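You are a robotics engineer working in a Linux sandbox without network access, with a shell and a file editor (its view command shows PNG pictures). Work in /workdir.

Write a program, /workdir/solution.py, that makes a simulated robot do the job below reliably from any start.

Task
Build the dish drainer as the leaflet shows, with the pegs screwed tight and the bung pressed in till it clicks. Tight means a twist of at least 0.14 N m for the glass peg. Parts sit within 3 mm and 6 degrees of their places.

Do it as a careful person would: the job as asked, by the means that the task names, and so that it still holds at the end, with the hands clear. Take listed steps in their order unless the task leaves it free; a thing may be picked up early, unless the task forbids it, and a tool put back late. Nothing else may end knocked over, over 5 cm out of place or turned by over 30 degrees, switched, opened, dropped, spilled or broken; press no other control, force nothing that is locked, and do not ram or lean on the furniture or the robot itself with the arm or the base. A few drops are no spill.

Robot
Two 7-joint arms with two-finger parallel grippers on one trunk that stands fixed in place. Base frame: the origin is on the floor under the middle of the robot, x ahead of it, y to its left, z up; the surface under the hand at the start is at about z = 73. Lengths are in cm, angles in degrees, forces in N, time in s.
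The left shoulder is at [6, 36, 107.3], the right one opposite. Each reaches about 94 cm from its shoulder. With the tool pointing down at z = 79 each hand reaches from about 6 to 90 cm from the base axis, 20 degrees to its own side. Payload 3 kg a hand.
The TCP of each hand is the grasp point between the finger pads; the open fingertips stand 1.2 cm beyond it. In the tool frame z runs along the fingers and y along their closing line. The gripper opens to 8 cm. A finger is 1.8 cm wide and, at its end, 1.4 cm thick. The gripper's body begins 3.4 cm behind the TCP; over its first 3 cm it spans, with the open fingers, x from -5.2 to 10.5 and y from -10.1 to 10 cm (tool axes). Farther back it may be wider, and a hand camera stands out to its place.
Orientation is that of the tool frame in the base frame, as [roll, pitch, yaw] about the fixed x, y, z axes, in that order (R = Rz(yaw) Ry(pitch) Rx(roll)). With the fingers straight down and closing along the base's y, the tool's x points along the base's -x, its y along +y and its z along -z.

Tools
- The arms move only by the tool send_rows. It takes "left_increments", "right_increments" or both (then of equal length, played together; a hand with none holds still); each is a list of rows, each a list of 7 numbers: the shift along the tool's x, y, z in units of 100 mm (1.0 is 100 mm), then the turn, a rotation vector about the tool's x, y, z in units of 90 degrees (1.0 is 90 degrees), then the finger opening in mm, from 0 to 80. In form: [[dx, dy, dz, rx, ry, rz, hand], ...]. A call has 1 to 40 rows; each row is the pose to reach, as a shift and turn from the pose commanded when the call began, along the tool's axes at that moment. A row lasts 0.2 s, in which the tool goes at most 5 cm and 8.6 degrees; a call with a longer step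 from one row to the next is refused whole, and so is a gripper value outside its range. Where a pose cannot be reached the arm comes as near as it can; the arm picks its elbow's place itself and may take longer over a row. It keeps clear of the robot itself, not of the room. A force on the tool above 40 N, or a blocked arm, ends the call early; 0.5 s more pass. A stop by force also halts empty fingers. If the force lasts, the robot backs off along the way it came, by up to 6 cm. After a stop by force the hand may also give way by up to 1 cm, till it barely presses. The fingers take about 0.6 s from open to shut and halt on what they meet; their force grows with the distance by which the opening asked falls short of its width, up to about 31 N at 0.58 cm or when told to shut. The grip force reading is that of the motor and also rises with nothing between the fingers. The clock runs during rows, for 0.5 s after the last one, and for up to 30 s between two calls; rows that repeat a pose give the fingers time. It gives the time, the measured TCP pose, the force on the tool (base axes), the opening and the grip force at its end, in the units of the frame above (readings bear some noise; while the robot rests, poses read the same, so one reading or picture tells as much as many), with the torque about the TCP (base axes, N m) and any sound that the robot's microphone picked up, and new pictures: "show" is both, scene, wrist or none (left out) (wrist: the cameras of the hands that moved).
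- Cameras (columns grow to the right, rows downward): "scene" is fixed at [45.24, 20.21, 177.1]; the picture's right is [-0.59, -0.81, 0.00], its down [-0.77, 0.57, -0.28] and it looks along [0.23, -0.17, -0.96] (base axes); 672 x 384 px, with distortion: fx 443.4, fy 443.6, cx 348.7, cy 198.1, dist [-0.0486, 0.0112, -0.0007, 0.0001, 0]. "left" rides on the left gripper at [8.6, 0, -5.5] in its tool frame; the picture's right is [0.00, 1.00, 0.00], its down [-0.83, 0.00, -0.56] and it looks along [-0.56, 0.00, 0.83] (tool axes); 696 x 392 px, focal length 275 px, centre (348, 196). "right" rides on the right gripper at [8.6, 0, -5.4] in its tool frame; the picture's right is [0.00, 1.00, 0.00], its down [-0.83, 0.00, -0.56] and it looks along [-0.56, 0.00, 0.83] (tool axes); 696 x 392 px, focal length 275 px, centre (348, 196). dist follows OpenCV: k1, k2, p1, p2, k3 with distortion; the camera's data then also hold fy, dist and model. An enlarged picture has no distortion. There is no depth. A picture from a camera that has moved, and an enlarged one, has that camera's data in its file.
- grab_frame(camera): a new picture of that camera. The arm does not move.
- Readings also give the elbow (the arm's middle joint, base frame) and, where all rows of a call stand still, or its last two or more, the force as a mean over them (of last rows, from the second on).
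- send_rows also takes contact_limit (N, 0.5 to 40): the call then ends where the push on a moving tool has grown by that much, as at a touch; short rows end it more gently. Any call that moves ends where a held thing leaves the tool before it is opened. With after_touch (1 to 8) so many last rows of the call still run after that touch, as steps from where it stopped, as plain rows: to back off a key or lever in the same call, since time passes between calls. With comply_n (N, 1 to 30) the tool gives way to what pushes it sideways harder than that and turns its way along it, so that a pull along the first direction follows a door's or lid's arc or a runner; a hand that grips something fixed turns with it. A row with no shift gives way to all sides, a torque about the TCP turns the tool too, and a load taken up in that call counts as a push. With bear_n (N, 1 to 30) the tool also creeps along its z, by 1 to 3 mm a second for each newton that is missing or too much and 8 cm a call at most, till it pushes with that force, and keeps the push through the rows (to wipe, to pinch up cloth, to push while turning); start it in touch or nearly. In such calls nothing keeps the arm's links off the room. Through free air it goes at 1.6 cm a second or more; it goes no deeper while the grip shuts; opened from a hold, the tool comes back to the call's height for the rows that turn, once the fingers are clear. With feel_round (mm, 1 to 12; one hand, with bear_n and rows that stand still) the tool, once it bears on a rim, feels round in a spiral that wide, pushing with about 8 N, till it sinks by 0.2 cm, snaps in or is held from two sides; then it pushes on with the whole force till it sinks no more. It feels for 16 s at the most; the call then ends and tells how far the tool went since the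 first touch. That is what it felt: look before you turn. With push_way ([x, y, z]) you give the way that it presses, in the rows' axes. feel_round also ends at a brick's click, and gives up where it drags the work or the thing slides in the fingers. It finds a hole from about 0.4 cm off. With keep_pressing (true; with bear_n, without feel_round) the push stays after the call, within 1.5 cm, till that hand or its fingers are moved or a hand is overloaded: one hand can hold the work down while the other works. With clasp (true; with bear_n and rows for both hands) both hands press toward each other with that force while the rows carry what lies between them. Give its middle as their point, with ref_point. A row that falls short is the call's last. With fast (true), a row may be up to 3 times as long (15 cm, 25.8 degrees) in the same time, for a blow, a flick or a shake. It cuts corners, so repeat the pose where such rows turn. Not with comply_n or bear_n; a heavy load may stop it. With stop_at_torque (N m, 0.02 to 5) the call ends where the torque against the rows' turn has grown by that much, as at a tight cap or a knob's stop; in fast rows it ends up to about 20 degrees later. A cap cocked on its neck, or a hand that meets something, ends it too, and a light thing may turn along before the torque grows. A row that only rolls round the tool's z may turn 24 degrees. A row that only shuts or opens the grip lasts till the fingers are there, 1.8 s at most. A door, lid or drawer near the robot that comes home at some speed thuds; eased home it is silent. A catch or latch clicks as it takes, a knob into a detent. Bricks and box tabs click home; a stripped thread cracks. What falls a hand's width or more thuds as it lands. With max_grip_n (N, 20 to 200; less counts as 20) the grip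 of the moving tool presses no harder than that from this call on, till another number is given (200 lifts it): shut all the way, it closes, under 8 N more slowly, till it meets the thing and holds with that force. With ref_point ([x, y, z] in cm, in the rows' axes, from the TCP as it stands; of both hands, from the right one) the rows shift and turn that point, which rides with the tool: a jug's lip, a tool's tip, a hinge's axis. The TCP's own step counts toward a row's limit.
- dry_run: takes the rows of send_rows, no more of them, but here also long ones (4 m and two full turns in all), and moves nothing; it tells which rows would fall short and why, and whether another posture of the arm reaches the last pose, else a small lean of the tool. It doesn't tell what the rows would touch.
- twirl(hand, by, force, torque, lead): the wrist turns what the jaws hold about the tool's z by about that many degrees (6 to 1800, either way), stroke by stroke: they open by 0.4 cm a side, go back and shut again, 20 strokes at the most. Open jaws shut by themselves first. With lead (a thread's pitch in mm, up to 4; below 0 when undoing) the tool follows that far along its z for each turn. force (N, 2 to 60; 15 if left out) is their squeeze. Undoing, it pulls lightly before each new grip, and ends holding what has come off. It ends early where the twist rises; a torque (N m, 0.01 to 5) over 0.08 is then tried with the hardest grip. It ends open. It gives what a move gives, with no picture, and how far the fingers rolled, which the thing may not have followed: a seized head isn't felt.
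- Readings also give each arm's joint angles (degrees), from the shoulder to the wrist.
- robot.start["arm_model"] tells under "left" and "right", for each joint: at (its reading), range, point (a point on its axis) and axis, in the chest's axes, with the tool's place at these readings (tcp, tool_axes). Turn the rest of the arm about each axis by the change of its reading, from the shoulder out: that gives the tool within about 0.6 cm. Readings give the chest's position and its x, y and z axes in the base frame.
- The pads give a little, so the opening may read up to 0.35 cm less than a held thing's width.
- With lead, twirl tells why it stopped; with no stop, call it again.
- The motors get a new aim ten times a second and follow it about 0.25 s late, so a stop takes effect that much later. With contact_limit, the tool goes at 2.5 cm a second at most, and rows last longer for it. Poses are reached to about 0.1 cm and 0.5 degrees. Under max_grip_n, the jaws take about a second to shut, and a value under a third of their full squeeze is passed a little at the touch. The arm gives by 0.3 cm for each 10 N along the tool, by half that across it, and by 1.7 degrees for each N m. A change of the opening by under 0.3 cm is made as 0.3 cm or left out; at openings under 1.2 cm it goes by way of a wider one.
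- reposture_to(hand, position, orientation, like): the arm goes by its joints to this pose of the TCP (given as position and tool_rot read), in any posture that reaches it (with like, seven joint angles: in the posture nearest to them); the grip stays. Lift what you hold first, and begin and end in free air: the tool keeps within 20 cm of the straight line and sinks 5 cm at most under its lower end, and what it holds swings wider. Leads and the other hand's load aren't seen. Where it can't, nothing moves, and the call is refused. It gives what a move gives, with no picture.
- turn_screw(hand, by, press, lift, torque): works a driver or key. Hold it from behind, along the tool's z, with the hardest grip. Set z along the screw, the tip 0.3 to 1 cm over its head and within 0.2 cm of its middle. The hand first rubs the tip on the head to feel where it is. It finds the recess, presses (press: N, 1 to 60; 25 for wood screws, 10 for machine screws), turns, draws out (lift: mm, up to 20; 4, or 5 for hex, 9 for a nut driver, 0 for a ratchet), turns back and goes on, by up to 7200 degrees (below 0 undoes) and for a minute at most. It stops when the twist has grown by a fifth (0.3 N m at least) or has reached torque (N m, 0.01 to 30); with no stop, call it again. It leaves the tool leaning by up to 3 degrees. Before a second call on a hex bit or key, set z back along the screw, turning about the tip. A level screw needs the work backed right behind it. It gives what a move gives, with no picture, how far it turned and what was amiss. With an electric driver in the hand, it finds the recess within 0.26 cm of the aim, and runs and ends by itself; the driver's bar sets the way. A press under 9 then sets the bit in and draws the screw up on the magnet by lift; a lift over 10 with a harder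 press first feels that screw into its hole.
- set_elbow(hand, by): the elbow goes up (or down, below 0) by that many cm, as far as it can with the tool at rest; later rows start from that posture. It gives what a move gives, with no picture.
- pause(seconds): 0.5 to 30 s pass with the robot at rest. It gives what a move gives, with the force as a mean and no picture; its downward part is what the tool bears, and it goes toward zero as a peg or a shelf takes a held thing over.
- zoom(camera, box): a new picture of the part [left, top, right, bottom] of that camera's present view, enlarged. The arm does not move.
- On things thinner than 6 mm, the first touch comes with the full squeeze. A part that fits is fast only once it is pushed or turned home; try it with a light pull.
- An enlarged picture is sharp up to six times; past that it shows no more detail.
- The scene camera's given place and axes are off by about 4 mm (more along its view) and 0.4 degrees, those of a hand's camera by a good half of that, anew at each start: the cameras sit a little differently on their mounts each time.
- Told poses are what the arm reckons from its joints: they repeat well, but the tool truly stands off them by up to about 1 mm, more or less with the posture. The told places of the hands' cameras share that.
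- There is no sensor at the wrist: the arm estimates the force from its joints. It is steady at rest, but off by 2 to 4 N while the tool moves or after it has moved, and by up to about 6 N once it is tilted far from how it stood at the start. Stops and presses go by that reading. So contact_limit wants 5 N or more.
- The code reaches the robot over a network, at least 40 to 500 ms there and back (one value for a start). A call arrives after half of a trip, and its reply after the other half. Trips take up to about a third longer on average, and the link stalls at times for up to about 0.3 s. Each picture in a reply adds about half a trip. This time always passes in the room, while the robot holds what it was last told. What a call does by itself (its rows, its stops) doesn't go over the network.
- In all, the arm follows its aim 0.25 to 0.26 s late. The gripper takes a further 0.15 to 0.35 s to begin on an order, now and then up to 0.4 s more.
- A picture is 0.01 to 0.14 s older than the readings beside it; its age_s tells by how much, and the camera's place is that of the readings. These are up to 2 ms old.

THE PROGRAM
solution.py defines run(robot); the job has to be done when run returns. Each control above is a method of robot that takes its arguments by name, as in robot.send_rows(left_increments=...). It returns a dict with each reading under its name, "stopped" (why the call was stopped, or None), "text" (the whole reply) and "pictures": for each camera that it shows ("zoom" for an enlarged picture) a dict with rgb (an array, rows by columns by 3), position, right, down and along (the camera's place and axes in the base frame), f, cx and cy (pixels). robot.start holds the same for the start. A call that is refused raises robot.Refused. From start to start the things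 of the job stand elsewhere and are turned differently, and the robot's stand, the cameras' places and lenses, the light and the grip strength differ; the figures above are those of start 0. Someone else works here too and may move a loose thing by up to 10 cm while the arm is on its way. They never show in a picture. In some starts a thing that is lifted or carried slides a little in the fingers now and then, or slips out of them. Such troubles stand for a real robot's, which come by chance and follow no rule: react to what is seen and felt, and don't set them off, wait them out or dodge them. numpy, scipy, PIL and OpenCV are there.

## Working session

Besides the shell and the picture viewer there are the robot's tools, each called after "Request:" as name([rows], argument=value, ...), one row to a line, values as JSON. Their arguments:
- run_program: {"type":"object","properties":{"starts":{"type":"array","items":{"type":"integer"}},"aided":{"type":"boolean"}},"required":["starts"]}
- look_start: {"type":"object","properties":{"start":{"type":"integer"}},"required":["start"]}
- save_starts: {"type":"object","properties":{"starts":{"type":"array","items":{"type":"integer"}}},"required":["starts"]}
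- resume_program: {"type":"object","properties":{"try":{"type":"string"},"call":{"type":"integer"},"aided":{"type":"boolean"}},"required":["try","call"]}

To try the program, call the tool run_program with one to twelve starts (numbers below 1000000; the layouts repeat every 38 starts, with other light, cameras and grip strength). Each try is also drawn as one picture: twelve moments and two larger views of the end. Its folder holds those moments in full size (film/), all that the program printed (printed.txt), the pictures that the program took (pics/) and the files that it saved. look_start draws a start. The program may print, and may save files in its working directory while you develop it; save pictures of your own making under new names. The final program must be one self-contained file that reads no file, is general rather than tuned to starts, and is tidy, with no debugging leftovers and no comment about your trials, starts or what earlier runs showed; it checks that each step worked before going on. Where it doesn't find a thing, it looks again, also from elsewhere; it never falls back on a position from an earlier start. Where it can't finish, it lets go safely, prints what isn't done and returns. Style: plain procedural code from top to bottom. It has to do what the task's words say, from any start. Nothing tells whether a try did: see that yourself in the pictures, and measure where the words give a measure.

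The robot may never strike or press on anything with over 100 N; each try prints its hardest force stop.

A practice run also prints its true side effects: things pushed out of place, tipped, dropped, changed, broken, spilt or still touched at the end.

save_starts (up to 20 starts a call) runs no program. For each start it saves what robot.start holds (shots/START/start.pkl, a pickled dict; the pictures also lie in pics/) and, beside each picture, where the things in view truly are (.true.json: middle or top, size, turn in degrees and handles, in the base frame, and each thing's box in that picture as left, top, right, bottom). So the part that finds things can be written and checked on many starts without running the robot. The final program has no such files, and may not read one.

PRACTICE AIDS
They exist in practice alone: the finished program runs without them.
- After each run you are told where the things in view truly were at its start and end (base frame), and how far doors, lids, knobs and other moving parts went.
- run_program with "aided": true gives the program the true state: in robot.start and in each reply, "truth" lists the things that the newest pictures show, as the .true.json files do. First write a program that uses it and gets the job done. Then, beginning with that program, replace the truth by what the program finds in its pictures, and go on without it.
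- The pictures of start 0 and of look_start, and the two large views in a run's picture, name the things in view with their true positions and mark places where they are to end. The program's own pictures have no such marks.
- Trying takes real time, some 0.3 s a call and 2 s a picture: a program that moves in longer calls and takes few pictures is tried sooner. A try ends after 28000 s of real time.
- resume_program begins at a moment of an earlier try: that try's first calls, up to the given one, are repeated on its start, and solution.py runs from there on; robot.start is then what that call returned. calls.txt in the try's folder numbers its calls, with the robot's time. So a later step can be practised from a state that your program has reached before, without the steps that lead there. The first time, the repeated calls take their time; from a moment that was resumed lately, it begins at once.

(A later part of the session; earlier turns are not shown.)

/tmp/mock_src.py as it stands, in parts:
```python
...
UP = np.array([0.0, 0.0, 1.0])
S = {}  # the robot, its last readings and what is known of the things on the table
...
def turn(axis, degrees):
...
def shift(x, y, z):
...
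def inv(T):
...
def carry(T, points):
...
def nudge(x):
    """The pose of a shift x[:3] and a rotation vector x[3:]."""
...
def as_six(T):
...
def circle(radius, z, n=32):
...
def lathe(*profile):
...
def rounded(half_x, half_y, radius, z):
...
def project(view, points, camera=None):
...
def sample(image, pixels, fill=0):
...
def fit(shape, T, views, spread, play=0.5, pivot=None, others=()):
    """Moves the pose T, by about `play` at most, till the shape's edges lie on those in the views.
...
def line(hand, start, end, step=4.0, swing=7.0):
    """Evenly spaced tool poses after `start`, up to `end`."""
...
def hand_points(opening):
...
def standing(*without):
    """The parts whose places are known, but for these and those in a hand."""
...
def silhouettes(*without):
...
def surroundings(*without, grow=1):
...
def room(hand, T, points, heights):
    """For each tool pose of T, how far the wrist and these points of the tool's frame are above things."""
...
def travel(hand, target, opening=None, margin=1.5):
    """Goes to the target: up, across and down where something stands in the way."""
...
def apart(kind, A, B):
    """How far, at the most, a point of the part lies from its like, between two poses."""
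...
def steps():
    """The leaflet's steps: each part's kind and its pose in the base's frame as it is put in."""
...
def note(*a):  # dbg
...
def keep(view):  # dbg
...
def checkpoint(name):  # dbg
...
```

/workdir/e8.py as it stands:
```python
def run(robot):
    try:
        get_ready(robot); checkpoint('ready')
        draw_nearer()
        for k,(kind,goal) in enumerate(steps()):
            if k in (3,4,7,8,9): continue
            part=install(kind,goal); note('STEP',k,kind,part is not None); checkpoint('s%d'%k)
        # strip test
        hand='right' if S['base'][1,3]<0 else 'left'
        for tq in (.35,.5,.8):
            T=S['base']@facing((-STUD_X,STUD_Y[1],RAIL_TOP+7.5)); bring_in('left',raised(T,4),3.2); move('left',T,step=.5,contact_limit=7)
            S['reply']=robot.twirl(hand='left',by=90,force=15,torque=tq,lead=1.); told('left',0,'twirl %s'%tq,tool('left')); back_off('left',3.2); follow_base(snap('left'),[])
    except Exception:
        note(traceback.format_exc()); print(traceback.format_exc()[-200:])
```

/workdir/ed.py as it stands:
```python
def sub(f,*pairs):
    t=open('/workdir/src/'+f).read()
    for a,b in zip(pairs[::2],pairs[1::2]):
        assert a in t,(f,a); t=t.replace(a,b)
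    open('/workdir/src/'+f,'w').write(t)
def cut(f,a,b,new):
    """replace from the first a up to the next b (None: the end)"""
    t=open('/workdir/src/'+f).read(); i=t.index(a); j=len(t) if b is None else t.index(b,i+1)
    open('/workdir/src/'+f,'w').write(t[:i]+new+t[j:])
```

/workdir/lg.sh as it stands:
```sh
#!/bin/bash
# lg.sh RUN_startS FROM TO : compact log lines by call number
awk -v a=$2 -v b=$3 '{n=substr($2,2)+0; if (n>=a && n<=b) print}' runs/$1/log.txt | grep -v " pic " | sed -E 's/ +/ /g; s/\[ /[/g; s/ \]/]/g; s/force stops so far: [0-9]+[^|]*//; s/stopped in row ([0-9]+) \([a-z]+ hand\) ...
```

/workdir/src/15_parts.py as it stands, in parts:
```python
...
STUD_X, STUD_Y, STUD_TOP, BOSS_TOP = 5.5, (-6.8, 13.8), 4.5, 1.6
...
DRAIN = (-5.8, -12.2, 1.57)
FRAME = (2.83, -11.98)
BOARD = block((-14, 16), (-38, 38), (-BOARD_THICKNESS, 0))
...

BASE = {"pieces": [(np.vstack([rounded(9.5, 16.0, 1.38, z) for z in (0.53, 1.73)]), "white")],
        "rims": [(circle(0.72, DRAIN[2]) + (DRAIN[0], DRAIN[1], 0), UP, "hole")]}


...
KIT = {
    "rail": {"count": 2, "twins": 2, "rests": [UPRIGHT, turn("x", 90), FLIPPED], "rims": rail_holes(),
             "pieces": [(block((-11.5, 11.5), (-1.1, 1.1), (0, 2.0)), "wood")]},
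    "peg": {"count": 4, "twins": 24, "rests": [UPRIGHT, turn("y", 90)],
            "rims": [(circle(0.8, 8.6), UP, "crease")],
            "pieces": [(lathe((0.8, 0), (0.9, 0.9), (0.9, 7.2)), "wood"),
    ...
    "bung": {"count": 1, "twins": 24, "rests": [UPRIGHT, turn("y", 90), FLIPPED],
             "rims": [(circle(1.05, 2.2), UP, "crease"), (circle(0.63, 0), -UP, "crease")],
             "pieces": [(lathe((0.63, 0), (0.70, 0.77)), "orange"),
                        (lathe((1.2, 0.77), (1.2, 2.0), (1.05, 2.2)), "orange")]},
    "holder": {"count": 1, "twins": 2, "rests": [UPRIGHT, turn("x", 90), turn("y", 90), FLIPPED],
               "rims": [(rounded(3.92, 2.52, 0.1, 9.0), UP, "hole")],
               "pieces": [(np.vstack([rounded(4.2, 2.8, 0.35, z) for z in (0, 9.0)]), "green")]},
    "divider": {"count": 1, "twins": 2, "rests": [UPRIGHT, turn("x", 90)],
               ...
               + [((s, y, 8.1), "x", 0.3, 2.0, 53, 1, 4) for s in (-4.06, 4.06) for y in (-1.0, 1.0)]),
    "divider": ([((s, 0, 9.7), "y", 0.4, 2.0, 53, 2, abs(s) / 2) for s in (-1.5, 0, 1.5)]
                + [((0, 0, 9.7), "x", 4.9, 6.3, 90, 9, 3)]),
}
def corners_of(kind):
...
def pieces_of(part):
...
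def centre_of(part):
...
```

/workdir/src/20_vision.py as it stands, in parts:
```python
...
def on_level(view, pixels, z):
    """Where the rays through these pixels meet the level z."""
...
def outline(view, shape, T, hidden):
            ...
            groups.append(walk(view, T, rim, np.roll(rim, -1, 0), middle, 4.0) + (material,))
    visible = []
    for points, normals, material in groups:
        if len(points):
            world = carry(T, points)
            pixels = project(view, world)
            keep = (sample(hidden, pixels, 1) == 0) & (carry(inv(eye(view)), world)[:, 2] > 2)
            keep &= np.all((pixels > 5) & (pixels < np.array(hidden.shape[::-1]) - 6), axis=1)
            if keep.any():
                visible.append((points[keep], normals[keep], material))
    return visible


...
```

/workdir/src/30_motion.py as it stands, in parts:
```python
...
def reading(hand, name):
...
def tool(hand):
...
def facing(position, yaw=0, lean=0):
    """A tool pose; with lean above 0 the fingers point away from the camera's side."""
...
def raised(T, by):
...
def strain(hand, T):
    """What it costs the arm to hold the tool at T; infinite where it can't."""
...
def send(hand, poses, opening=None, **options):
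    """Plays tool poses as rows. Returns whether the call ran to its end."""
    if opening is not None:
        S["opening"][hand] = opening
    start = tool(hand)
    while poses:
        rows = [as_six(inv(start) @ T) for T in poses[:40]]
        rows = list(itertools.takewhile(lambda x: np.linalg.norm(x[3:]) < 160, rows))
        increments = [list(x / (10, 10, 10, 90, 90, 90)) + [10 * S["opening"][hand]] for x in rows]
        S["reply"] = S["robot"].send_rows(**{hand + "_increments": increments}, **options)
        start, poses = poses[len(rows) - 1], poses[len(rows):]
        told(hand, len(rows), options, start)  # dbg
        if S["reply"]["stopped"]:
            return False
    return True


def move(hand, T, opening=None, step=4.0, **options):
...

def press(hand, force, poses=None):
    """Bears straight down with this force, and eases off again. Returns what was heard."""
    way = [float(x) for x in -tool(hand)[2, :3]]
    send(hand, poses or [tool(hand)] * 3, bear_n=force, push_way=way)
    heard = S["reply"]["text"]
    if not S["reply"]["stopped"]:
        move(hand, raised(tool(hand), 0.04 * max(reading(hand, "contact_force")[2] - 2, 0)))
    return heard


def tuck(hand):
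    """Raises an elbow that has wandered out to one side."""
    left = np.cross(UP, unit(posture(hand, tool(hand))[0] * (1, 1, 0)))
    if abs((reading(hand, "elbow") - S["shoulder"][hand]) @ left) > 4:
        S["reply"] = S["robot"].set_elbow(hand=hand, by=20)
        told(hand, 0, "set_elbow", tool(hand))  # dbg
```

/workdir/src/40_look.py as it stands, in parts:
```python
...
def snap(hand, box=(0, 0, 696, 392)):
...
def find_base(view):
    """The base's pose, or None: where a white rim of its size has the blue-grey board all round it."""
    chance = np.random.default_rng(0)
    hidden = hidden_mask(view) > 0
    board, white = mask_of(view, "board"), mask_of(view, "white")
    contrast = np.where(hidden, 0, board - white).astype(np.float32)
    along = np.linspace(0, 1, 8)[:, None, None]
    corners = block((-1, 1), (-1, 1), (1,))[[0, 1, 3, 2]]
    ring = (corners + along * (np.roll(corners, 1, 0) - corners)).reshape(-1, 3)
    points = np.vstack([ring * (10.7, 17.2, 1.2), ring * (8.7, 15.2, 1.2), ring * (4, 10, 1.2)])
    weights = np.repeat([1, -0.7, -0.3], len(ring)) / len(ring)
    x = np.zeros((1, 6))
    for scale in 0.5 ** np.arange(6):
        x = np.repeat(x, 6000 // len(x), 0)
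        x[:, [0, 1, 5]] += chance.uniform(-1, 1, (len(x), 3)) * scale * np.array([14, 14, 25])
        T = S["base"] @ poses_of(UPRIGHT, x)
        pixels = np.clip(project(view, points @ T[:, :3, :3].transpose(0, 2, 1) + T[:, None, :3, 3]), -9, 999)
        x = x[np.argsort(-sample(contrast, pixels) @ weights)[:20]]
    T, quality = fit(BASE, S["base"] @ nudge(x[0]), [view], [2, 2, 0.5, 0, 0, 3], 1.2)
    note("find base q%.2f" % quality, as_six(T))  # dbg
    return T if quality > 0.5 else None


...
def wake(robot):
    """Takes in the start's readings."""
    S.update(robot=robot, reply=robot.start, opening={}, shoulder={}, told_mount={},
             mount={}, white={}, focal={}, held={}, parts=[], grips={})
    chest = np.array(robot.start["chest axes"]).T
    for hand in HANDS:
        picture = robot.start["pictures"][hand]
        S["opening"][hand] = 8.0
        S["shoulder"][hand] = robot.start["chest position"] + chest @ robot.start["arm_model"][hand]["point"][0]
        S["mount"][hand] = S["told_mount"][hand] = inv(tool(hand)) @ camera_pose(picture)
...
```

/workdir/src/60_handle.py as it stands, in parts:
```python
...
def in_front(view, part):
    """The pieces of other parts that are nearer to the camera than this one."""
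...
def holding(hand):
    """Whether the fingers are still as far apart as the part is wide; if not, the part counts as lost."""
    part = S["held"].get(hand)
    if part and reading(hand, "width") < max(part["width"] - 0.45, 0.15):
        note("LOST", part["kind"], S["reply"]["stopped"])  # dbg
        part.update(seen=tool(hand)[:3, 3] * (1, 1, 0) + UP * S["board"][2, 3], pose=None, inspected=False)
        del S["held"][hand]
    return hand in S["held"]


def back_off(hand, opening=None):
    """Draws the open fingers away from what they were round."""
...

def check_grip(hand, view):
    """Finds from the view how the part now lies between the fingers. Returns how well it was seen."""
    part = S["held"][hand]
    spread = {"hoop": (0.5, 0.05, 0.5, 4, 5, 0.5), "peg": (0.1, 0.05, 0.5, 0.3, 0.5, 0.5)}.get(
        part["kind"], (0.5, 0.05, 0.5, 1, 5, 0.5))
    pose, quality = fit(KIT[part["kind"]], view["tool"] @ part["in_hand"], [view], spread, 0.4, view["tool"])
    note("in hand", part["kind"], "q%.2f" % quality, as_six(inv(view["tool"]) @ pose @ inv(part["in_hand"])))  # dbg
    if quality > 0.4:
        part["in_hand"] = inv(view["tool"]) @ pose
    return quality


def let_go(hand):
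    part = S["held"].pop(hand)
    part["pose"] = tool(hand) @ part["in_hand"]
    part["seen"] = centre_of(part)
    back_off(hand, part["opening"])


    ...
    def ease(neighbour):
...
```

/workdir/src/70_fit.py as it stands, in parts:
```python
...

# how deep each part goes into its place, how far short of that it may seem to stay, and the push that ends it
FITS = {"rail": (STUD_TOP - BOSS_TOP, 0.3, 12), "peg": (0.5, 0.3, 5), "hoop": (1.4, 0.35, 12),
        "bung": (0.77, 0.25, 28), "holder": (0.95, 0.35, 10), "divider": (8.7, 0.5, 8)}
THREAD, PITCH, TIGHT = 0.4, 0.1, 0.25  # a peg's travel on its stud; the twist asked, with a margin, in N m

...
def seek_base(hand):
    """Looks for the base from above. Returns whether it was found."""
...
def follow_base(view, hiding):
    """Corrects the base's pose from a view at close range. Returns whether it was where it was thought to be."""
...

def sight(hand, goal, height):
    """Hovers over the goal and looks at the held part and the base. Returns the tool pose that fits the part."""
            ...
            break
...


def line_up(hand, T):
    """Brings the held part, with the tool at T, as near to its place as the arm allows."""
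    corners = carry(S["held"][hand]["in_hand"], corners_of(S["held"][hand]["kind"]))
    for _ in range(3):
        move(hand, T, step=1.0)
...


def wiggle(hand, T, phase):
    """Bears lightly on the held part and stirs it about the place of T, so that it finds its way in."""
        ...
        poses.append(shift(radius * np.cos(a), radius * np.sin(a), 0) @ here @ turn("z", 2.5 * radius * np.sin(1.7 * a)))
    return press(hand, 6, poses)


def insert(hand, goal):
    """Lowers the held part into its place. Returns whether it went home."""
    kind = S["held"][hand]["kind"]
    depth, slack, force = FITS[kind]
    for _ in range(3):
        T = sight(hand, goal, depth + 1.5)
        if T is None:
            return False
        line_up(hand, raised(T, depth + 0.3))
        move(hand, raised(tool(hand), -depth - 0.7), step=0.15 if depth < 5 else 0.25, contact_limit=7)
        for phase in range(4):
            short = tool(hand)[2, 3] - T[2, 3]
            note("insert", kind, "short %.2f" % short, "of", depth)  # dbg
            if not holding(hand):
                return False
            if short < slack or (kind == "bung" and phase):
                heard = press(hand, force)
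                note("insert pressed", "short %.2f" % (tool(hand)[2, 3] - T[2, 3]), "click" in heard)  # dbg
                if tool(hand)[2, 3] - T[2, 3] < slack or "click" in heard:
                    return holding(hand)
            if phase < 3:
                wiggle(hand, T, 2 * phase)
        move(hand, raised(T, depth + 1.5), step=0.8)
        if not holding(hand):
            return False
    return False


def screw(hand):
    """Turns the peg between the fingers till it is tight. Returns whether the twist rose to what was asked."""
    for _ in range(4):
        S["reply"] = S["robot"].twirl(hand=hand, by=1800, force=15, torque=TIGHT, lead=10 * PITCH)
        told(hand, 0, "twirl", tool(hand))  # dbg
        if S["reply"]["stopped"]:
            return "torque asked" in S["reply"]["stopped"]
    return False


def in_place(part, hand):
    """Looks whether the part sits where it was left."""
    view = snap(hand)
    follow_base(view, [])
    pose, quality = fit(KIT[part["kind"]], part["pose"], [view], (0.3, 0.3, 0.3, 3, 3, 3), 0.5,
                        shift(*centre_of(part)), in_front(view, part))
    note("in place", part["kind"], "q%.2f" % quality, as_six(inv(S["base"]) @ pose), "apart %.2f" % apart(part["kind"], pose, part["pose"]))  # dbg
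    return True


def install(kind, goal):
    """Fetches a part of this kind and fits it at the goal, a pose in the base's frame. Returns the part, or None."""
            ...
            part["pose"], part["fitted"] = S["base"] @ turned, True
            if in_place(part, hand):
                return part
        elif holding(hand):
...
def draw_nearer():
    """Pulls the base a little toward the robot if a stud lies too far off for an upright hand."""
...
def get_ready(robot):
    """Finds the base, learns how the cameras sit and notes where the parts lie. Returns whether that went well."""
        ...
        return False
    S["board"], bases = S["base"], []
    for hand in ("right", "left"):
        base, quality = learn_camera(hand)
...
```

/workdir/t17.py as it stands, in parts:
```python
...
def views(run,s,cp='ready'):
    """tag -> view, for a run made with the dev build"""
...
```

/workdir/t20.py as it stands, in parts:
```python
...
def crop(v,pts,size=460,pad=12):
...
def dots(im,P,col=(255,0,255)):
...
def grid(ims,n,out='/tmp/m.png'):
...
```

View /tmp/m.png

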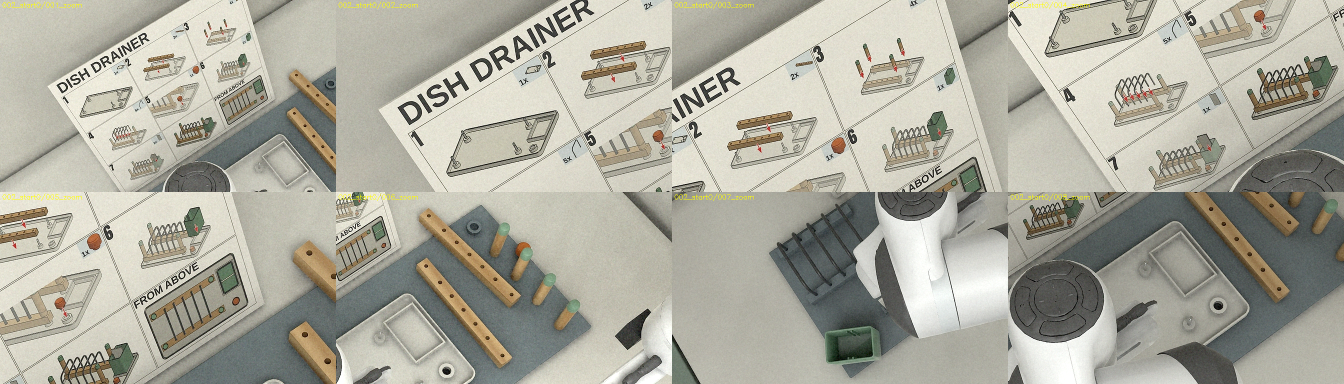

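```bash
cd /workdir && python3 - <<'E'
from ed import *
sub('15_parts.py','''[(lathe((0.63, 0), (0.70, 0.77)), "orange"),
                        (lathe((1.2, 0.77), (1.2, 2.0), (1.05, 2.2)), "orange")]''','''[(lathe((0.58, 0), (0.69, 0.12), (0.69, 0.8)), "orange"),
                        (lathe((1.2, 0.8), (1.2, 2.0), (1.0, 2.2)), "orange")]''',
'(circle(1.05, 2.2), UP, "crease"), (circle(0.63, 0), -UP, "crease")','(circle(1.0, 2.2), UP, "crease"), (circle(0.58, 0), -UP, "crease")',
'rounded(3.92, 2.52, 0.1, 9.0)','rounded(3.93, 2.54, 0.38, 9.0)','rounded(4.2, 2.8, 0.35, z)','rounded(4.17, 2.8, 0.66, z)')
E
cat > t25.py <<'E'
from t20 import *
ims=[]
for s,n,T in ((0,170,shift(61.3,32.1,74)@turn('z',61)),(13,246,shift(54.75,34.6,74)@turn('z',-15)),(5,199,shift(46.55,-6.56,73))):
    V=views('011',s); v=V(n)
    T,q=fit(KIT['holder'],T,[v],(.3,.3,.1,.2,.2,2),.4); print(q,as_six(T))
    # rectify the plane of each inner long wall
    k=100
    for side in (-1,1):
        X,Z=np.meshgrid(np.arange(-1.2,1.2,1/k),np.arange(9.3,6,-1/k))
        P=np.stack([X,0*X+side*2.54,Z],-1)
        im=sample(v['rgb'],project(v,carry(T,P)))*420/S['white'][v['hand']][1]
        im=np.ascontiguousarray(np.clip(im,0,255).astype(np.uint8)[:,:,::-1])
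        for x in np.arange(-1,1.1,.5): cv2.line(im,(int((x+1.2)*k),0),(int((x+1.2)*k),10),(255,0,255))
        for z in np.arange(6.5,9.1,.5): cv2.line(im,(0,int((9.3-z)*k)),(10,int((9.3-z)*k)),(255,0,255))
        ims.append(im)
grid(ims,6)
E
python3 t25.py
```

```text
0.7936046511627907 [61.31 32.16 73.85 -0.18 -0.09 60.91]
0.861764705882353 [ 54.75  34.56  73.87  -0.16  -0.1  -15.4 ]
0.7947214076246334 [46.5  -6.57 72.95  0.07 -0.25 -0.59]
```

View /tmp/m.png

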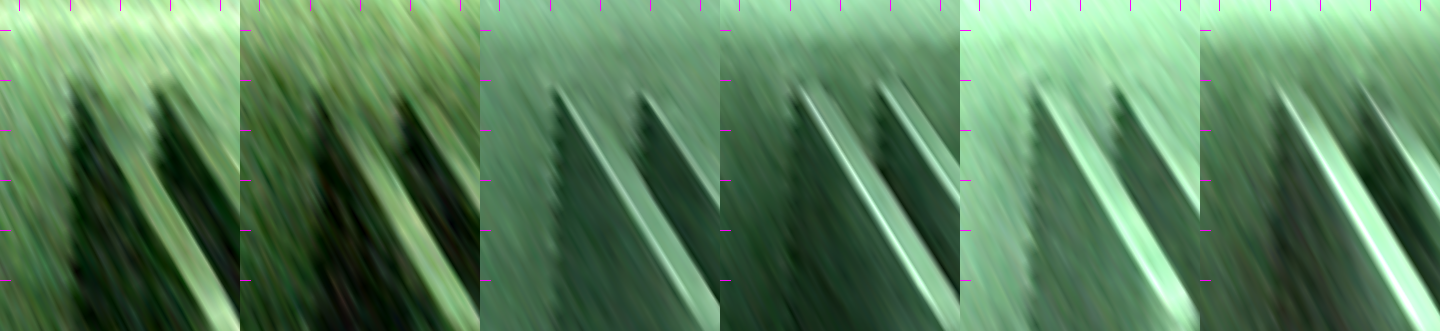

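```bash
cd /workdir && ./lg.sh 011_start0 112 126 170; for s in 0 5 13; do grep -E "(in hand|in place|take) hoop" runs/011_start$s/log.txt | sed -E 's/ +/ /g; s/\[ /[/g; s/ \]/]/g'; done; for r in 009_start0 010_start7; do grep -a -A0 "truly, at the end" runs/$r/*.txt | head -2 | cut -c1-100; done; ls runs/011_start0 | grep -v "^d0"
```

```text
398.2 #112 l 6 [79.49 32.98 91.] y0 t0 e [-0.03 -0.04 0.05] [0.2 0 0] F [0.6 -0.9 0.6] w 2.05 fast=True 
398.2 #113 take hoop left q0.91 [0.14 -0.04 -0.21 0 0 -0.1] [79.66 32.98 74.21]
399.7 #114 l 2 [79.71 32.98 85.73] y0 t0 e [0.05 0 -0.01] [0.2 -0.1 0.1] F [-0.4 -2.7 1.1] w 2.05 
401.4 #115 l 6 [79.67 32.99 82.69] y0 t0 e [0.01 0.01 -0.05] [-0.2 0.2 0.1] F [0.7 -0.7 1.2] w 2.05 contact=8 
402.6 #116 l 1 [79.67 32.99 82.7] y-0 t0 e [0 0 0.01] [0 0 -0.5] F [0.2 -0.5 1.] w 0.48 
404.0 #117 l 4 [79.63 32.99 85.73] y-0 t0 e [-0.04 0 0.03] [0 0 -0] F [0.7 -1.3 -2.7] w 0.48 
407.8 #118 l 16 [71.68 -3.81 87.73] y-0 t0 e [0.15 -0.01 0.08] [-0.2 -0.1 -0] F [-0.1 -0.4 -0.6] w 0.48 
407.8 #119 in hand hoop q0.94 [0.19 0 -0.26 -0.25 0.29 0]
407.8 #119 base q0.86 [0.01 -0.05 -0.08 0 0 -0.01] [0.06 0.43 0.02 0 0 -0.35]
409.1 #120 l 2 [71.73 -3.86 86.08] y-0 t0 e [-0.01 -0.01 -0.02] [0.1 0.3 -0] F [0.6 -0.3 1.3] w 0.48 
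412.9 #121 l 14 [71.78 -3.95 84.51] y-0 t0 e [0.05 -0.09 0.53] [0 -0.1 0] F [1.1 -0.8 0.8] w 0.48 contact=7 TOUCH 14
412.9 #121 insert hoop short 0.11 of 1.4
414.1 #122 l 3 [71.74 -4. 84.5] y-0 t0 e [-0.04 -0.05 -0.01] [-0.2 -0.1 0] F [-2.1 -1.1 9.5] w 0.48 bear_n=12 
414.9 #123 l 1 [71.75 -3.91 84.5] y-0 t0 e [0.01 0.09 -0.3] [0.1 -0.1 0] F [-0.6 -1.1 4.8] w 0.48 
414.9 #123 insert pressed short 0.10 False
416.4 #124 l 1 [71.74 -3.9 84.49] y-0 t0 e [-0.01 0.01 -0.01] [0 0.1 0] F [0.4 -1.1 0.2] w 1.98 
418.0 #125 l 5 [71.68 -3.77 92.16] y-0 t0 e [-0.06 0.11 -0.33] [0 0 -0] F [0.7 -0.6 -0.7] w 1.98 
418.0 #126 base q0.99 [0.04 -0.04 -0.04 0 0 -0.06] [0.1 0.39 -0.03 0 0 -0.41]
418.0 #126 in place hoop q0.82 [-0.1 -2.91 1.95 3.2 -7.47 179.79] apart 0.85
418.0 #126 STEP 6 hoop True
418.0 #126 CHECKPOINT s6 call 126
418.0 #126 leg hoop left 4.2 True [79.55 29.83 82.93 0 0 0 0.02] [71.65 8.91 84.67 0 0 0 -0.33]
398.2 #113 take hoop left q0.91 [0.14 -0.04 -0.21 0. 0. -0.1] [79.66 32.98 74.21]
407.8 #119 in hand hoop q0.94 [0.19 -0. -0.26 -0.25 0.29 0.]
418.0 #126 in place hoop q0.82 [-0.1 -2.91 1.95 3.2 -7.47 179.79] apart 0.85
421.0 #128 take hoop left q0.91 [0.12 -0.04 -0.14 0. -0. -0.06] [79.67 29.78 74.26]
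430.2 #134 in hand hoop q0.93 [0.06 0. -0.21 0.15 0.52 -0.01]
441.3 #143 in place hoop q0.91 [-0.07 9.97 1.99 1.63 -1.3 179.67] apart 0.33
414.2 #127 take hoop left q0.92 [0.43 0.01 -0.25 0. -0. -0.15] [74.83 27.82 74.38]
423.7 #133 in hand hoop q0.92 [0.32 -0. -0.31 0.31 1.61 -0.16]
434.5 #141 in place hoop q0.94 [0.07 -2.81 1.99 1.44 -0.09 179.97] apart 0.36
437.8 #143 take hoop left q0.91 [0.35 -0.02 -0.26 0. -0. -0.22] [74.76 24.61 74.36]
446.9 #149 in hand hoop q0.88 [0.13 -0. -0.21 -0.24 0.31 -0.14]
457.7 #158 in place hoop q0.95 [0.1 9.87 1.9 -1.6 -0.59 -179.61] apart 0.47
422.3 #129 take hoop left q0.89 [0.18 -0.05 -0.18 -0. -0. 0.09] [74.77 34.69 74.27]
432.1 #135 in hand hoop q0.87 [0.25 -0. -0.39 0.89 -0.48 -0.08]
443.0 #144 in place hoop q0.87 [0.08 -2.95 2.1 2.3 -2.18 179.93] apart 0.44
446.0 #146 take hoop left q0.87 [0.14 -0.14 -0.18 -0. -0. -0.03] [74.71 37.82 74.28]
455.2 #152 in hand hoop q0.89 [-0.03 0.02 0.39 -0.65 3.38 -0.27]
484.7 #165 in hand hoop q0.94 [-0.08 0.01 0.17 0.06 1.25 -0.2]
489.6 #169 in hand hoop q0.93 [0.02 0. 0. -0.03 -0.08 -0.04]
499.2 #177 in place hoop q0.90 [0.17 9.76 1.98 0.52 0.79 179.63] apart 0.35
calls.txt
cp_ready.pkl
cp_s0.pkl
cp_s1.pkl
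cp_s10.pkl
cp_s11.pkl
cp_s12.pkl
cp_s13.pkl
cp_s2.pkl
cp_s5.pkl
cp_s6.pkl
film
film.png
log.txt
pics
printed.txt
solution.py
```

```bash
cd /workdir
python3 - <<'E'
from ed import *
sub('15_parts.py',
'FRAME = (2.83, -11.98)','FRAME = (2.82, -11.98)',
'''BASE = {"pieces": [(np.vstack([rounded(9.5, 16.0, 1.38, z) for z in (0.53, 1.73)]), "white")],
        "rims": [(circle(0.72, DRAIN[2]) + (DRAIN[0], DRAIN[1], 0), UP, "hole")]}
''','''DRAIN_RIM = (circle(0.72, DRAIN[2]) + (DRAIN[0], DRAIN[1], 0), UP, "hole")
FRAME_RIM = (rounded(4.33, 2.92, 0.01, 1.75) + (*FRAME, 0), UP, "hole")
BASE = {"pieces": [(np.vstack([rounded(9.5, 16.0, 1.38, z) for z in (0.53, 1.73)]), "white")], "rims": [DRAIN_RIM]}
''',
'''    "divider": ([((s, 0, 9.7), "y", 0.4, 2.0, 53, 2, abs(s) / 2) for s in (-1.5, 0, 1.5)]
                + [((0, 0, 9.7), "x", 4.9, 6.3, 90, 9, 3)]),''','''    "divider": ([((0, 0, 9.9), "x", 4.9, 6.3, 90, 9, 0)]
                + [((s, 0, 9.8), "y", 0.4, 2.0, 53, 2, 4 + abs(s) / 2) for s in (-1.5, 0, 1.5)]),''')
sub('20_vision.py','''            if keep.any():
                visible''','''            if material == "white":  # it shows against the board, not against the table
                behind = carry(inv(S["board"]), on_level(view, pixels + 4 * normals, S["board"][2, 3]))
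                keep &= np.all((behind > BOARD.min(0))[:, :2] & (behind < BOARD.max(0))[:, :2], axis=1)
            if keep.any():
                visible''')
cut('30_motion.py','def press(','def tuck(','''def ease(hand):
    """Takes the weight off what the hand presses on."""
    if not S["reply"]["stopped"]:
        move(hand, raised(tool(hand), 0.04 * max(reading(hand, "contact_force")[2] - 2, 0)))


def push(hand, force, depth):
    """Goes straight down, by about that depth at the most, till it meets that force."""
    move(hand, raised(tool(hand), -depth - 0.05 * force - 0.2), step=0.12, contact_limit=force)
    ease(hand)


''')
sub('30_motion.py','''        start, poses = poses[len(rows) - 1], poses[len(rows):]
''','''        S["clicks"] += "heard: snap" in S["reply"]["text"]
        start, poses = poses[len(rows) - 1], poses[len(rows):]
''')
sub('40_look.py','held={}, parts=[], grips={})','held={}, parts=[], grips={}, clicks=0)',
'''    T, quality = fit(BASE, S["base"] @ nudge(x[0]), [view], [2, 2, 0.5, 0, 0, 3], 1.2)
''','''    if not S["mapped"]:
        S["board"] = S["base"] @ nudge(x[0])
    T, quality = fit(BASE, S["base"] @ nudge(x[0]), [view], [2, 2, 0.5, 0, 0, 3], 1.2)
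''','clicks=0)','clicks=0, mapped=False)')
cut('60_handle.py','def check_grip(','def let_go(','''def check_grip(hand, view):
    """Finds from the view how the part now lies between the fingers: as it was taken, or slid."""
    part = S["held"][hand]
    shape, pose = KIT[part["kind"]], view["tool"] @ part["in_hand"]
    roll, pitch = {"hoop": (2, 1), "peg": (0.2, 0.2)}.get(part["kind"], (0.3, 1))
    found, quality = fit(shape, pose, [view], (0.04, 0.02, 0.04, roll, 0.6 * pitch, 0.3), 0.3, view["tool"])
    note("in hand", part["kind"], "q%.2f" % quality, as_six(inv(view["tool"]) @ found @ inv(part["in_hand"])))  # dbg
    for drop in (0, 0.6, 1.2) if quality < 0.9 else ():
        start = pose if not drop else view["tool"] @ shift(*-drop * view["tool"][2, :3] * (1, 0, 1)) @ part["in_hand"]
        slid, better = fit(shape, start, [view], (0.1, 0.02, 0.2, roll, 3 * pitch, 0.3), 0.7, view["tool"])
        note("   slid?", "q%.2f" % better, as_six(inv(view["tool"]) @ slid @ inv(part["in_hand"]))) if better > quality + 0.03 else 0  # dbg
        if better > quality + 0.12:
            found, quality = slid, better - 0.1
    if quality > 0.35:
        part["in_hand"] = inv(view["tool"]) @ found


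''')
cut('70_fit.py','# how deep each','THREAD','''# how deep each part goes into its place, how far short of that it may seem to stay, and the push that ends it
FITS = {"rail": (STUD_TOP - BOSS_TOP, 0.3, 12), "peg": (0.5, 0.3, 0), "hoop": (1.4, 0.35, 12),
        "bung": (0.8, 0.5, 22), "holder": (0.95, 0.4, 28), "divider": (8.7, 0.5, 10)}
''')
cut('70_fit.py','def sight(','def line_up(','''def socket(kind, view, hiding):
    """The base's pose as told by the edges right at the place for this kind of part."""
    hosts = [part for part in standing() if part["fitted"]
             and part["kind"] == {"peg": "rail", "hoop": "rail", "divider": "holder"}.get(kind)]
    rims = {"bung": [DRAIN_RIM], "holder": [FRAME_RIM]}.get(kind, []) + [
        (carry(inv(S["base"]) @ part["pose"], rim), way, material)
        for part in hosts for rim, way, material in KIT[part["kind"]]["rims"]]
    pivot = S["base"] @ shift(*np.vstack([rim for rim, _, _ in rims] or [UP]).mean(0))
    base, quality = fit({"pieces": [], "rims": rims}, S["base"], [view], (0.06, 0.06, 0, 0, 0, 0.1), 0.3, pivot,
                        silhouettes(*hosts) + hiding)
    note("socket q%.2f" % quality, as_six(inv(pivot) @ base @ inv(S["base"]) @ pivot))  # dbg
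    return base if quality > 0.5 else S["base"]


def sight(hand, goal, height):
    """Hovers over the goal and looks at the held part and the base. Returns the tool pose that fits the part."""
    for _ in range(2):
        part = S["held"][hand]
        travel(hand, raised(S["base"] @ goal, height) @ inv(part["in_hand"]))
        if not holding(hand):
            return None
        view = snap(hand)
        check_grip(hand, view)
        hiding = pieces_of(dict(part, pose=view["tool"] @ part["in_hand"]))
        if follow_base(view, hiding):
            return socket(part["kind"], view, hiding) @ goal @ inv(part["in_hand"])
        if not seek_base(hand) or not holding(hand):
            break
    return None


''')
sub('70_fit.py','''    return press(hand, 6, poses)
''','''    send(hand, poses, bear_n=6, push_way=[float(x) for x in -tool(hand)[2, :3]])
    ease(hand)
''')
cut('70_fit.py','def insert(','def screw(','''def insert(hand, goal):
    """Lowers the held part into its place. Returns whether it went in."""
    kind = S["held"][hand]["kind"]
    depth, slack, force = FITS[kind]
    clicks = S["clicks"]
    for _ in range(3):
        T = sight(hand, goal, depth + 1.5)
        if T is None:
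            return False

        def short():
            return tool(hand)[2, 3] - T[2, 3]

        line_up(hand, raised(T, depth + 0.3))
        move(hand, raised(tool(hand), -depth - 0.7), step=0.15 if depth < 5 else 0.25, contact_limit=7)
        for phase in range(4):
            note("insert", kind, "short %.2f" % short(), "of", depth)  # dbg
            if phase and short() > slack and holding(hand):
                wiggle(hand, T, 2 * phase)
                note("insert wiggled", "short %.2f" % short())  # dbg
            if force and (short() < slack or force > 15) and holding(hand):
                push(hand, force, max(short(), 0))
                note("insert pushed", "short %.2f" % short(), S["clicks"])  # dbg
            if not holding(hand):
                return False
            if short() < slack or S["clicks"] > clicks:
                return True
        move(hand, raised(T, depth + 1.5), step=0.8)
        if not holding(hand):
            return False
    return False


def press_home(hand, part):
    """Presses on the bung with the closed fingertips. Returns whether it clicked or went all the way down."""
    clicks, top = S["clicks"], carry(part["pose"], (0, 0, 2.2 + 1.15))
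    tools = np.array([facing(top, yaw, lean) for yaw in range(-180, 180, 10) for lean in (0, -8, 8)])
    free = room(hand, tools, hand_points(0), surroundings(part))
    T = tools[np.argmin(strain(hand, tools) + 10 * np.maximum(0.7 - free, 0) + 100 * (1 + tools[:, 2, 2]))]
    travel(hand, raised(T, 2.5), 0.0)
    line_up(hand, raised(T, 1.0))
    push(hand, 33, 1.0)
    short = tool(hand)[2, 3] - T[2, 3]
    note("pressed home", "short %.2f" % short, S["clicks"] - clicks)  # dbg
    back_off(hand)
    return S["clicks"] > clicks or abs(short) < 0.15


''')
sub('70_fit.py','''    corners = carry(S["held"][hand]["in_hand"], corners_of(S["held"][hand]["kind"]))
''','''    part = S["held"].get(hand)
    corners = carry(part["in_hand"], corners_of(part["kind"])) if part else np.zeros((1, 3))
''','''    pose, quality = fit(KIT[part["kind"]], part["pose"], [view], (0.3, 0.3, 0.3, 3, 3, 3), 0.5,
                        shift(*centre_of(part)), in_front(view, part))
    note("in place", part["kind"], "q%.2f" % quality, as_six(inv(S["base"]) @ pose), "apart %.2f" % apart(part["kind"], pose, part["pose"]))  # dbg
''','''    pose, quality = fit(KIT[part["kind"]], part["pose"], [view], (0.03, 0.03, 0.3, 1, 1, 1), 0.8,
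                        shift(*part["pose"][:3, 3]), in_front(view, part))
    note("in place", part["kind"], "q%.2f" % quality, as_six(inv(part["pose"]) @ pose), "apart %.2f" % apart(part["kind"], pose, part["pose"]))  # dbg
''','''            if in_place(part, hand):
''','''            if kind == "bung":
                press_home(hand, part)
            if in_place(part, hand):
''','''    S["board"], bases = S["base"], []
''','''    S["board"], S["mapped"], bases = S["base"], True, []
''')
E
cat > e9.py <<'E'
def run(robot):
    try:
        get_ready(robot); checkpoint('ready')
        draw_nearer()
        for k,(kind,goal) in enumerate(steps()):
            if k<11:
                S['parts'].append({'kind':kind,'pose':S['base']@raised(goal,-THREAD*(kind=='peg')),'fitted':True,'seen':None,'inspected':False}); continue
            part=install(kind,goal); note('STEP',k,kind,part is not None); checkpoint('s%d'%k)
            if part is None and kind=='holder': break
    except Exception:
        note(traceback.format_exc()); print(traceback.format_exc()[-200:])
E
sed -i 's/for _ in range(4):\n        got/XX/' src/70_fit.py; python3 - <<'E'
from ed import *
sub('70_fit.py','''    for _ in range(4):
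        got''','''    for _ in range(S.get("tries", 4)):
        got''')
t=open('e9.py').read().replace("get_ready(robot); ","S['tries']=1; get_ready(robot); "); open('e9.py','w').write(t)
E
python3 build.py e9.py && timeout 500 python3 mock.py 0 e9.py && grep -E "STEP|leg|Error" /tmp/mock/log.txt
```

```text
sim 152 s, calls 112, cpu 26 s strained rows: 0
44.8 #45 leg bung right 11.0 True [ 75.44 -38.93  75.95  22.09   4.29  -0.   -79.  ] [ 65.86 -13.86  76.72  15.91  15.91  -0.   -45.  ]
79.8 #65 STEP 11 bung True
79.8 #65 leg holder left 9.5 False [61.3 32.1 82.4  0.  -0.   0.  61. ] [51.5 -1.5 81.4 -0.  -0.   0.  -0. ]
99.6 #80 leg holder right 4.7 True [51.5 -1.5 81.4 -0.  -0.   0.  -0. ] [ 74.32 -13.48  83.2    0.    -0.     0.    -0.  ]
125.1 #97 STEP 12 holder True
125.1 #97 leg divider right 8.8 True [ 64.12  21.3   84.19  -0.   -15.     0.    -0.  ] [ 74.24 -13.48  85.29  -0.   -15.     0.    -0.  ]
152.2 #112 STEP 13 divider True
```

Request:
run_program(starts=[0,12,5])

```text
start 0: the program ran to its end; ended at 376 s after 180 calls; force stops 0; side effects: none; picture: runs/012_start0/film.png
truly, at the start (base frame, cm): beech rail middle [72.5, -22.7, 75.0], turned 0.0 degrees; beech rail middle [80.1, -30.2, 75.0], turned 5.0 degrees; plate hoop middle [79.5, 32.9, 78.8], turned -90.0 degrees; plate hoop middle [79.5, 29.7, 78.8], turned -90.0 degrees; plate hoop middle [79.5, 26.5, 78.8], turned -90.0 degrees; plate hoop middle [79.5, 23.3, 78.8], turned -90.0 degrees; plate hoop middle [79.5, 20.1, 78.8], turned -90.0 degrees; cutlery holder middle [61.3, 32.1, 78.5], turned -29.0 degrees; cutlery divider middle [64.2, 21.3, 79.2], turned -90.0 degrees; glass peg middle [61.0, -35.0, 78.3], turned 90.0 degrees; glass peg middle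 [66.8, -35.0, 78.3], turned 90.0 degrees; glass peg middle [72.6, -35.0, 78.3], turned 90.0 degrees; glass peg middle [78.4, -35.0, 78.3], turned 90.0 degrees; drain bung middle [75.4, -38.7, 75.1], turned 101.0 degrees; drainer base middle [71.5, -1.5, 76.2], turned -90.0 degrees; grey parts board middle [72.5, -1.5, 74.8], turned -90.0 degrees
truly, at the end (base frame, cm): beech rail middle [72.5, -22.7, 75.0], turned 0.0 degrees; beech rail middle [80.1, -30.2, 75.0], turned 5.0 degrees; plate hoop middle [79.5, 32.9, 78.8], turned -90.0 degrees; plate hoop middle [79.5, 29.7, 78.8], turned -90.0 degrees; plate hoop middle [79.5, 26.5, 78.8], turned -90.0 degrees; plate hoop middle [79.5, 23.3, 78.8], turned -90.0 degrees; plate hoop middle [79.5, 20.1, 78.8], turned -90.0 degrees; cutlery holder middle [75.2, -13.4, 79.7], turned -90.0 degrees; cutlery divider middle [74.9, -13.3, 80.8], turned -90.0 degrees; glass peg middle [61.0, -35.0, 78.3], turned 90.0 degrees; glass peg middle [66.8, -35.0, 78.3], turned 90.0 degrees; glass peg middle [72.6, -35.0, 78.3], turned 90.0 degrees; glass peg middle [78.4, -35.0, 78.3], turned 90.0 degrees; drain bung middle [66.2, -13.7, 75.9], turned 159.0 degrees; drainer base middle [71.9, -1.4, 76.2], turned -89.0 degrees; grey parts board middle [72.5, -1.5, 74.8], turned -90.0 degrees

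start 12: the program ran to its end; ended at 276 s after 112 calls; force stops 0; side effects: none; picture: runs/012_start12/film.png
truly, at the start (base frame, cm): beech rail middle [77.5, -12.7, 75.0], turned 0.0 degrees; beech rail middle [87.7, -18.6, 75.0], turned 2.0 degrees; plate hoop middle [84.5, 42.9, 78.8], turned -90.0 degrees; plate hoop middle [84.5, 39.7, 78.8], turned -90.0 degrees; plate hoop middle [84.5, 36.5, 78.8], turned -90.0 degrees; plate hoop middle [84.5, 33.3, 78.8], turned -90.0 degrees; plate hoop middle [84.5, 30.1, 78.8], turned -90.0 degrees; cutlery holder middle [71.3, 42.2, 78.5], turned -108.0 degrees; cutlery divider middle [69.2, 31.3, 79.2], turned -90.0 degrees; glass peg middle [66.0, -25.0, 78.3], turned 90.0 degrees; glass peg middle [71.8, -25.0, 78.3], turned 90.0 degrees; glass peg middle [77.6, -25.0, 78.3], turned 90.0 degrees; glass peg middle [83.4, -25.0, 78.3], turned 90.0 degrees; drain bung middle [90.8, -29.1, 75.1], turned -104.0 degrees; drainer base middle [76.5, 8.5, 76.2], turned -90.0 degrees; grey parts board middle [77.5, 8.5, 74.8], turned -90.0 degrees
truly, at the end (base frame, cm): beech rail middle [77.5, -12.7, 75.0], turned 0.0 degrees; beech rail middle [87.7, -18.6, 75.0], turned 2.0 degrees; plate hoop middle [84.5, 42.9, 78.8], turned -90.0 degrees; plate hoop middle [84.5, 39.7, 78.8], turned -90.0 degrees; plate hoop middle [84.5, 36.5, 78.8], turned -90.0 degrees; plate hoop middle [84.5, 33.3, 78.8], turned -90.0 degrees; plate hoop middle [84.5, 30.1, 78.8], turned -90.0 degrees; cutlery holder middle [75.2, -3.4, 79.1], turned -90.0 degrees; cutlery divider middle [75.1, -3.4, 80.2], turned -90.0 degrees; glass peg middle [66.0, -25.0, 78.3], turned 90.0 degrees; glass peg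 middle [71.8, -25.0, 78.3], turned 90.0 degrees; glass peg middle [77.6, -25.0, 78.3], turned 90.0 degrees; glass peg middle [83.4, -25.0, 78.3], turned 90.0 degrees; drain bung middle [90.8, -29.1, 75.1], turned -74.0 degrees; drainer base middle [72.4, 8.5, 76.2], turned -90.0 degrees; grey parts board middle [77.5, 8.5, 74.8], turned -90.0 degrees

start 5: the program ran to its end; ended at 242 s after 126 calls; force stops 0; side effects: none; picture: runs/012_start5/film.png
truly, at the start (base frame, cm): beech rail middle [67.5, -27.7, 75.0], turned 0.0 degrees; beech rail middle [67.5, -33.5, 75.0], turned 0.0 degrees; plate hoop middle [74.5, 27.9, 78.8], turned -90.0 degrees; plate hoop middle [74.5, 24.7, 78.8], turned -90.0 degrees; plate hoop middle [74.5, 21.5, 78.8], turned -90.0 degrees; plate hoop middle [74.5, 18.3, 78.8], turned -90.0 degrees; plate hoop middle [74.5, 15.1, 78.8], turned -90.0 degrees; cutlery holder middle [62.4, 32.8, 78.3], turned 155.0 degrees; cutlery divider middle [59.2, 16.3, 79.2], turned -90.0 degrees; glass peg middle [56.0, -40.0, 78.3], turned 90.0 degrees; glass peg middle [61.8, -40.0, 78.3], turned 90.0 degrees; glass peg middle [67.6, -40.0, 78.3], turned 90.0 degrees; glass peg middle [73.4, -40.0, 78.3], turned 90.0 degrees; drain bung middle [83.4, -39.9, 74.2], turned 109.0 degrees; bottle pump middle [55.1, 67.0, 79.6], turned 0.0 degrees; palm brush middle [63.0, 67.5, 77.4], turned 90.0 degrees
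truly, at the end (base frame, cm): beech rail middle [67.5, -27.7, 75.0], turned 0.0 degrees; beech rail middle [67.5, -33.5, 75.0], turned 0.0 degrees; plate hoop middle [74.5, 27.9, 78.8], turned -90.0 degrees; plate hoop middle [74.5, 24.7, 78.8], turned -90.0 degrees; plate hoop middle [74.5, 21.5, 78.8], turned -90.0 degrees; plate hoop middle [74.5, 18.3, 78.8], turned -90.0 degrees; plate hoop middle [74.5, 15.1, 78.8], turned -90.0 degrees; cutlery holder middle [69.5, -18.3, 79.1], turned 90.0 degrees; cutlery divider middle [69.5, -18.2, 80.2], turned -90.0 degrees; glass peg middle [61.8, -40.0, 78.3], turned 90.0 degrees; glass peg middle [67.6, -40.0, 78.3], turned 90.0 degrees; glass peg middle [73.4, -40.0, 78.3], turned 90.0 degrees; drain bung middle [61.0, -18.6, 75.9], turned -97.0 degrees; drainer base middle [66.7, -6.4, 76.2], turned -90.0 degrees; grey parts board middle [67.5, -6.5, 74.8], turned -90.0 degrees; drainer leaflet middle [94.0, -6.5, 86.3], turned -90.0 degrees
```

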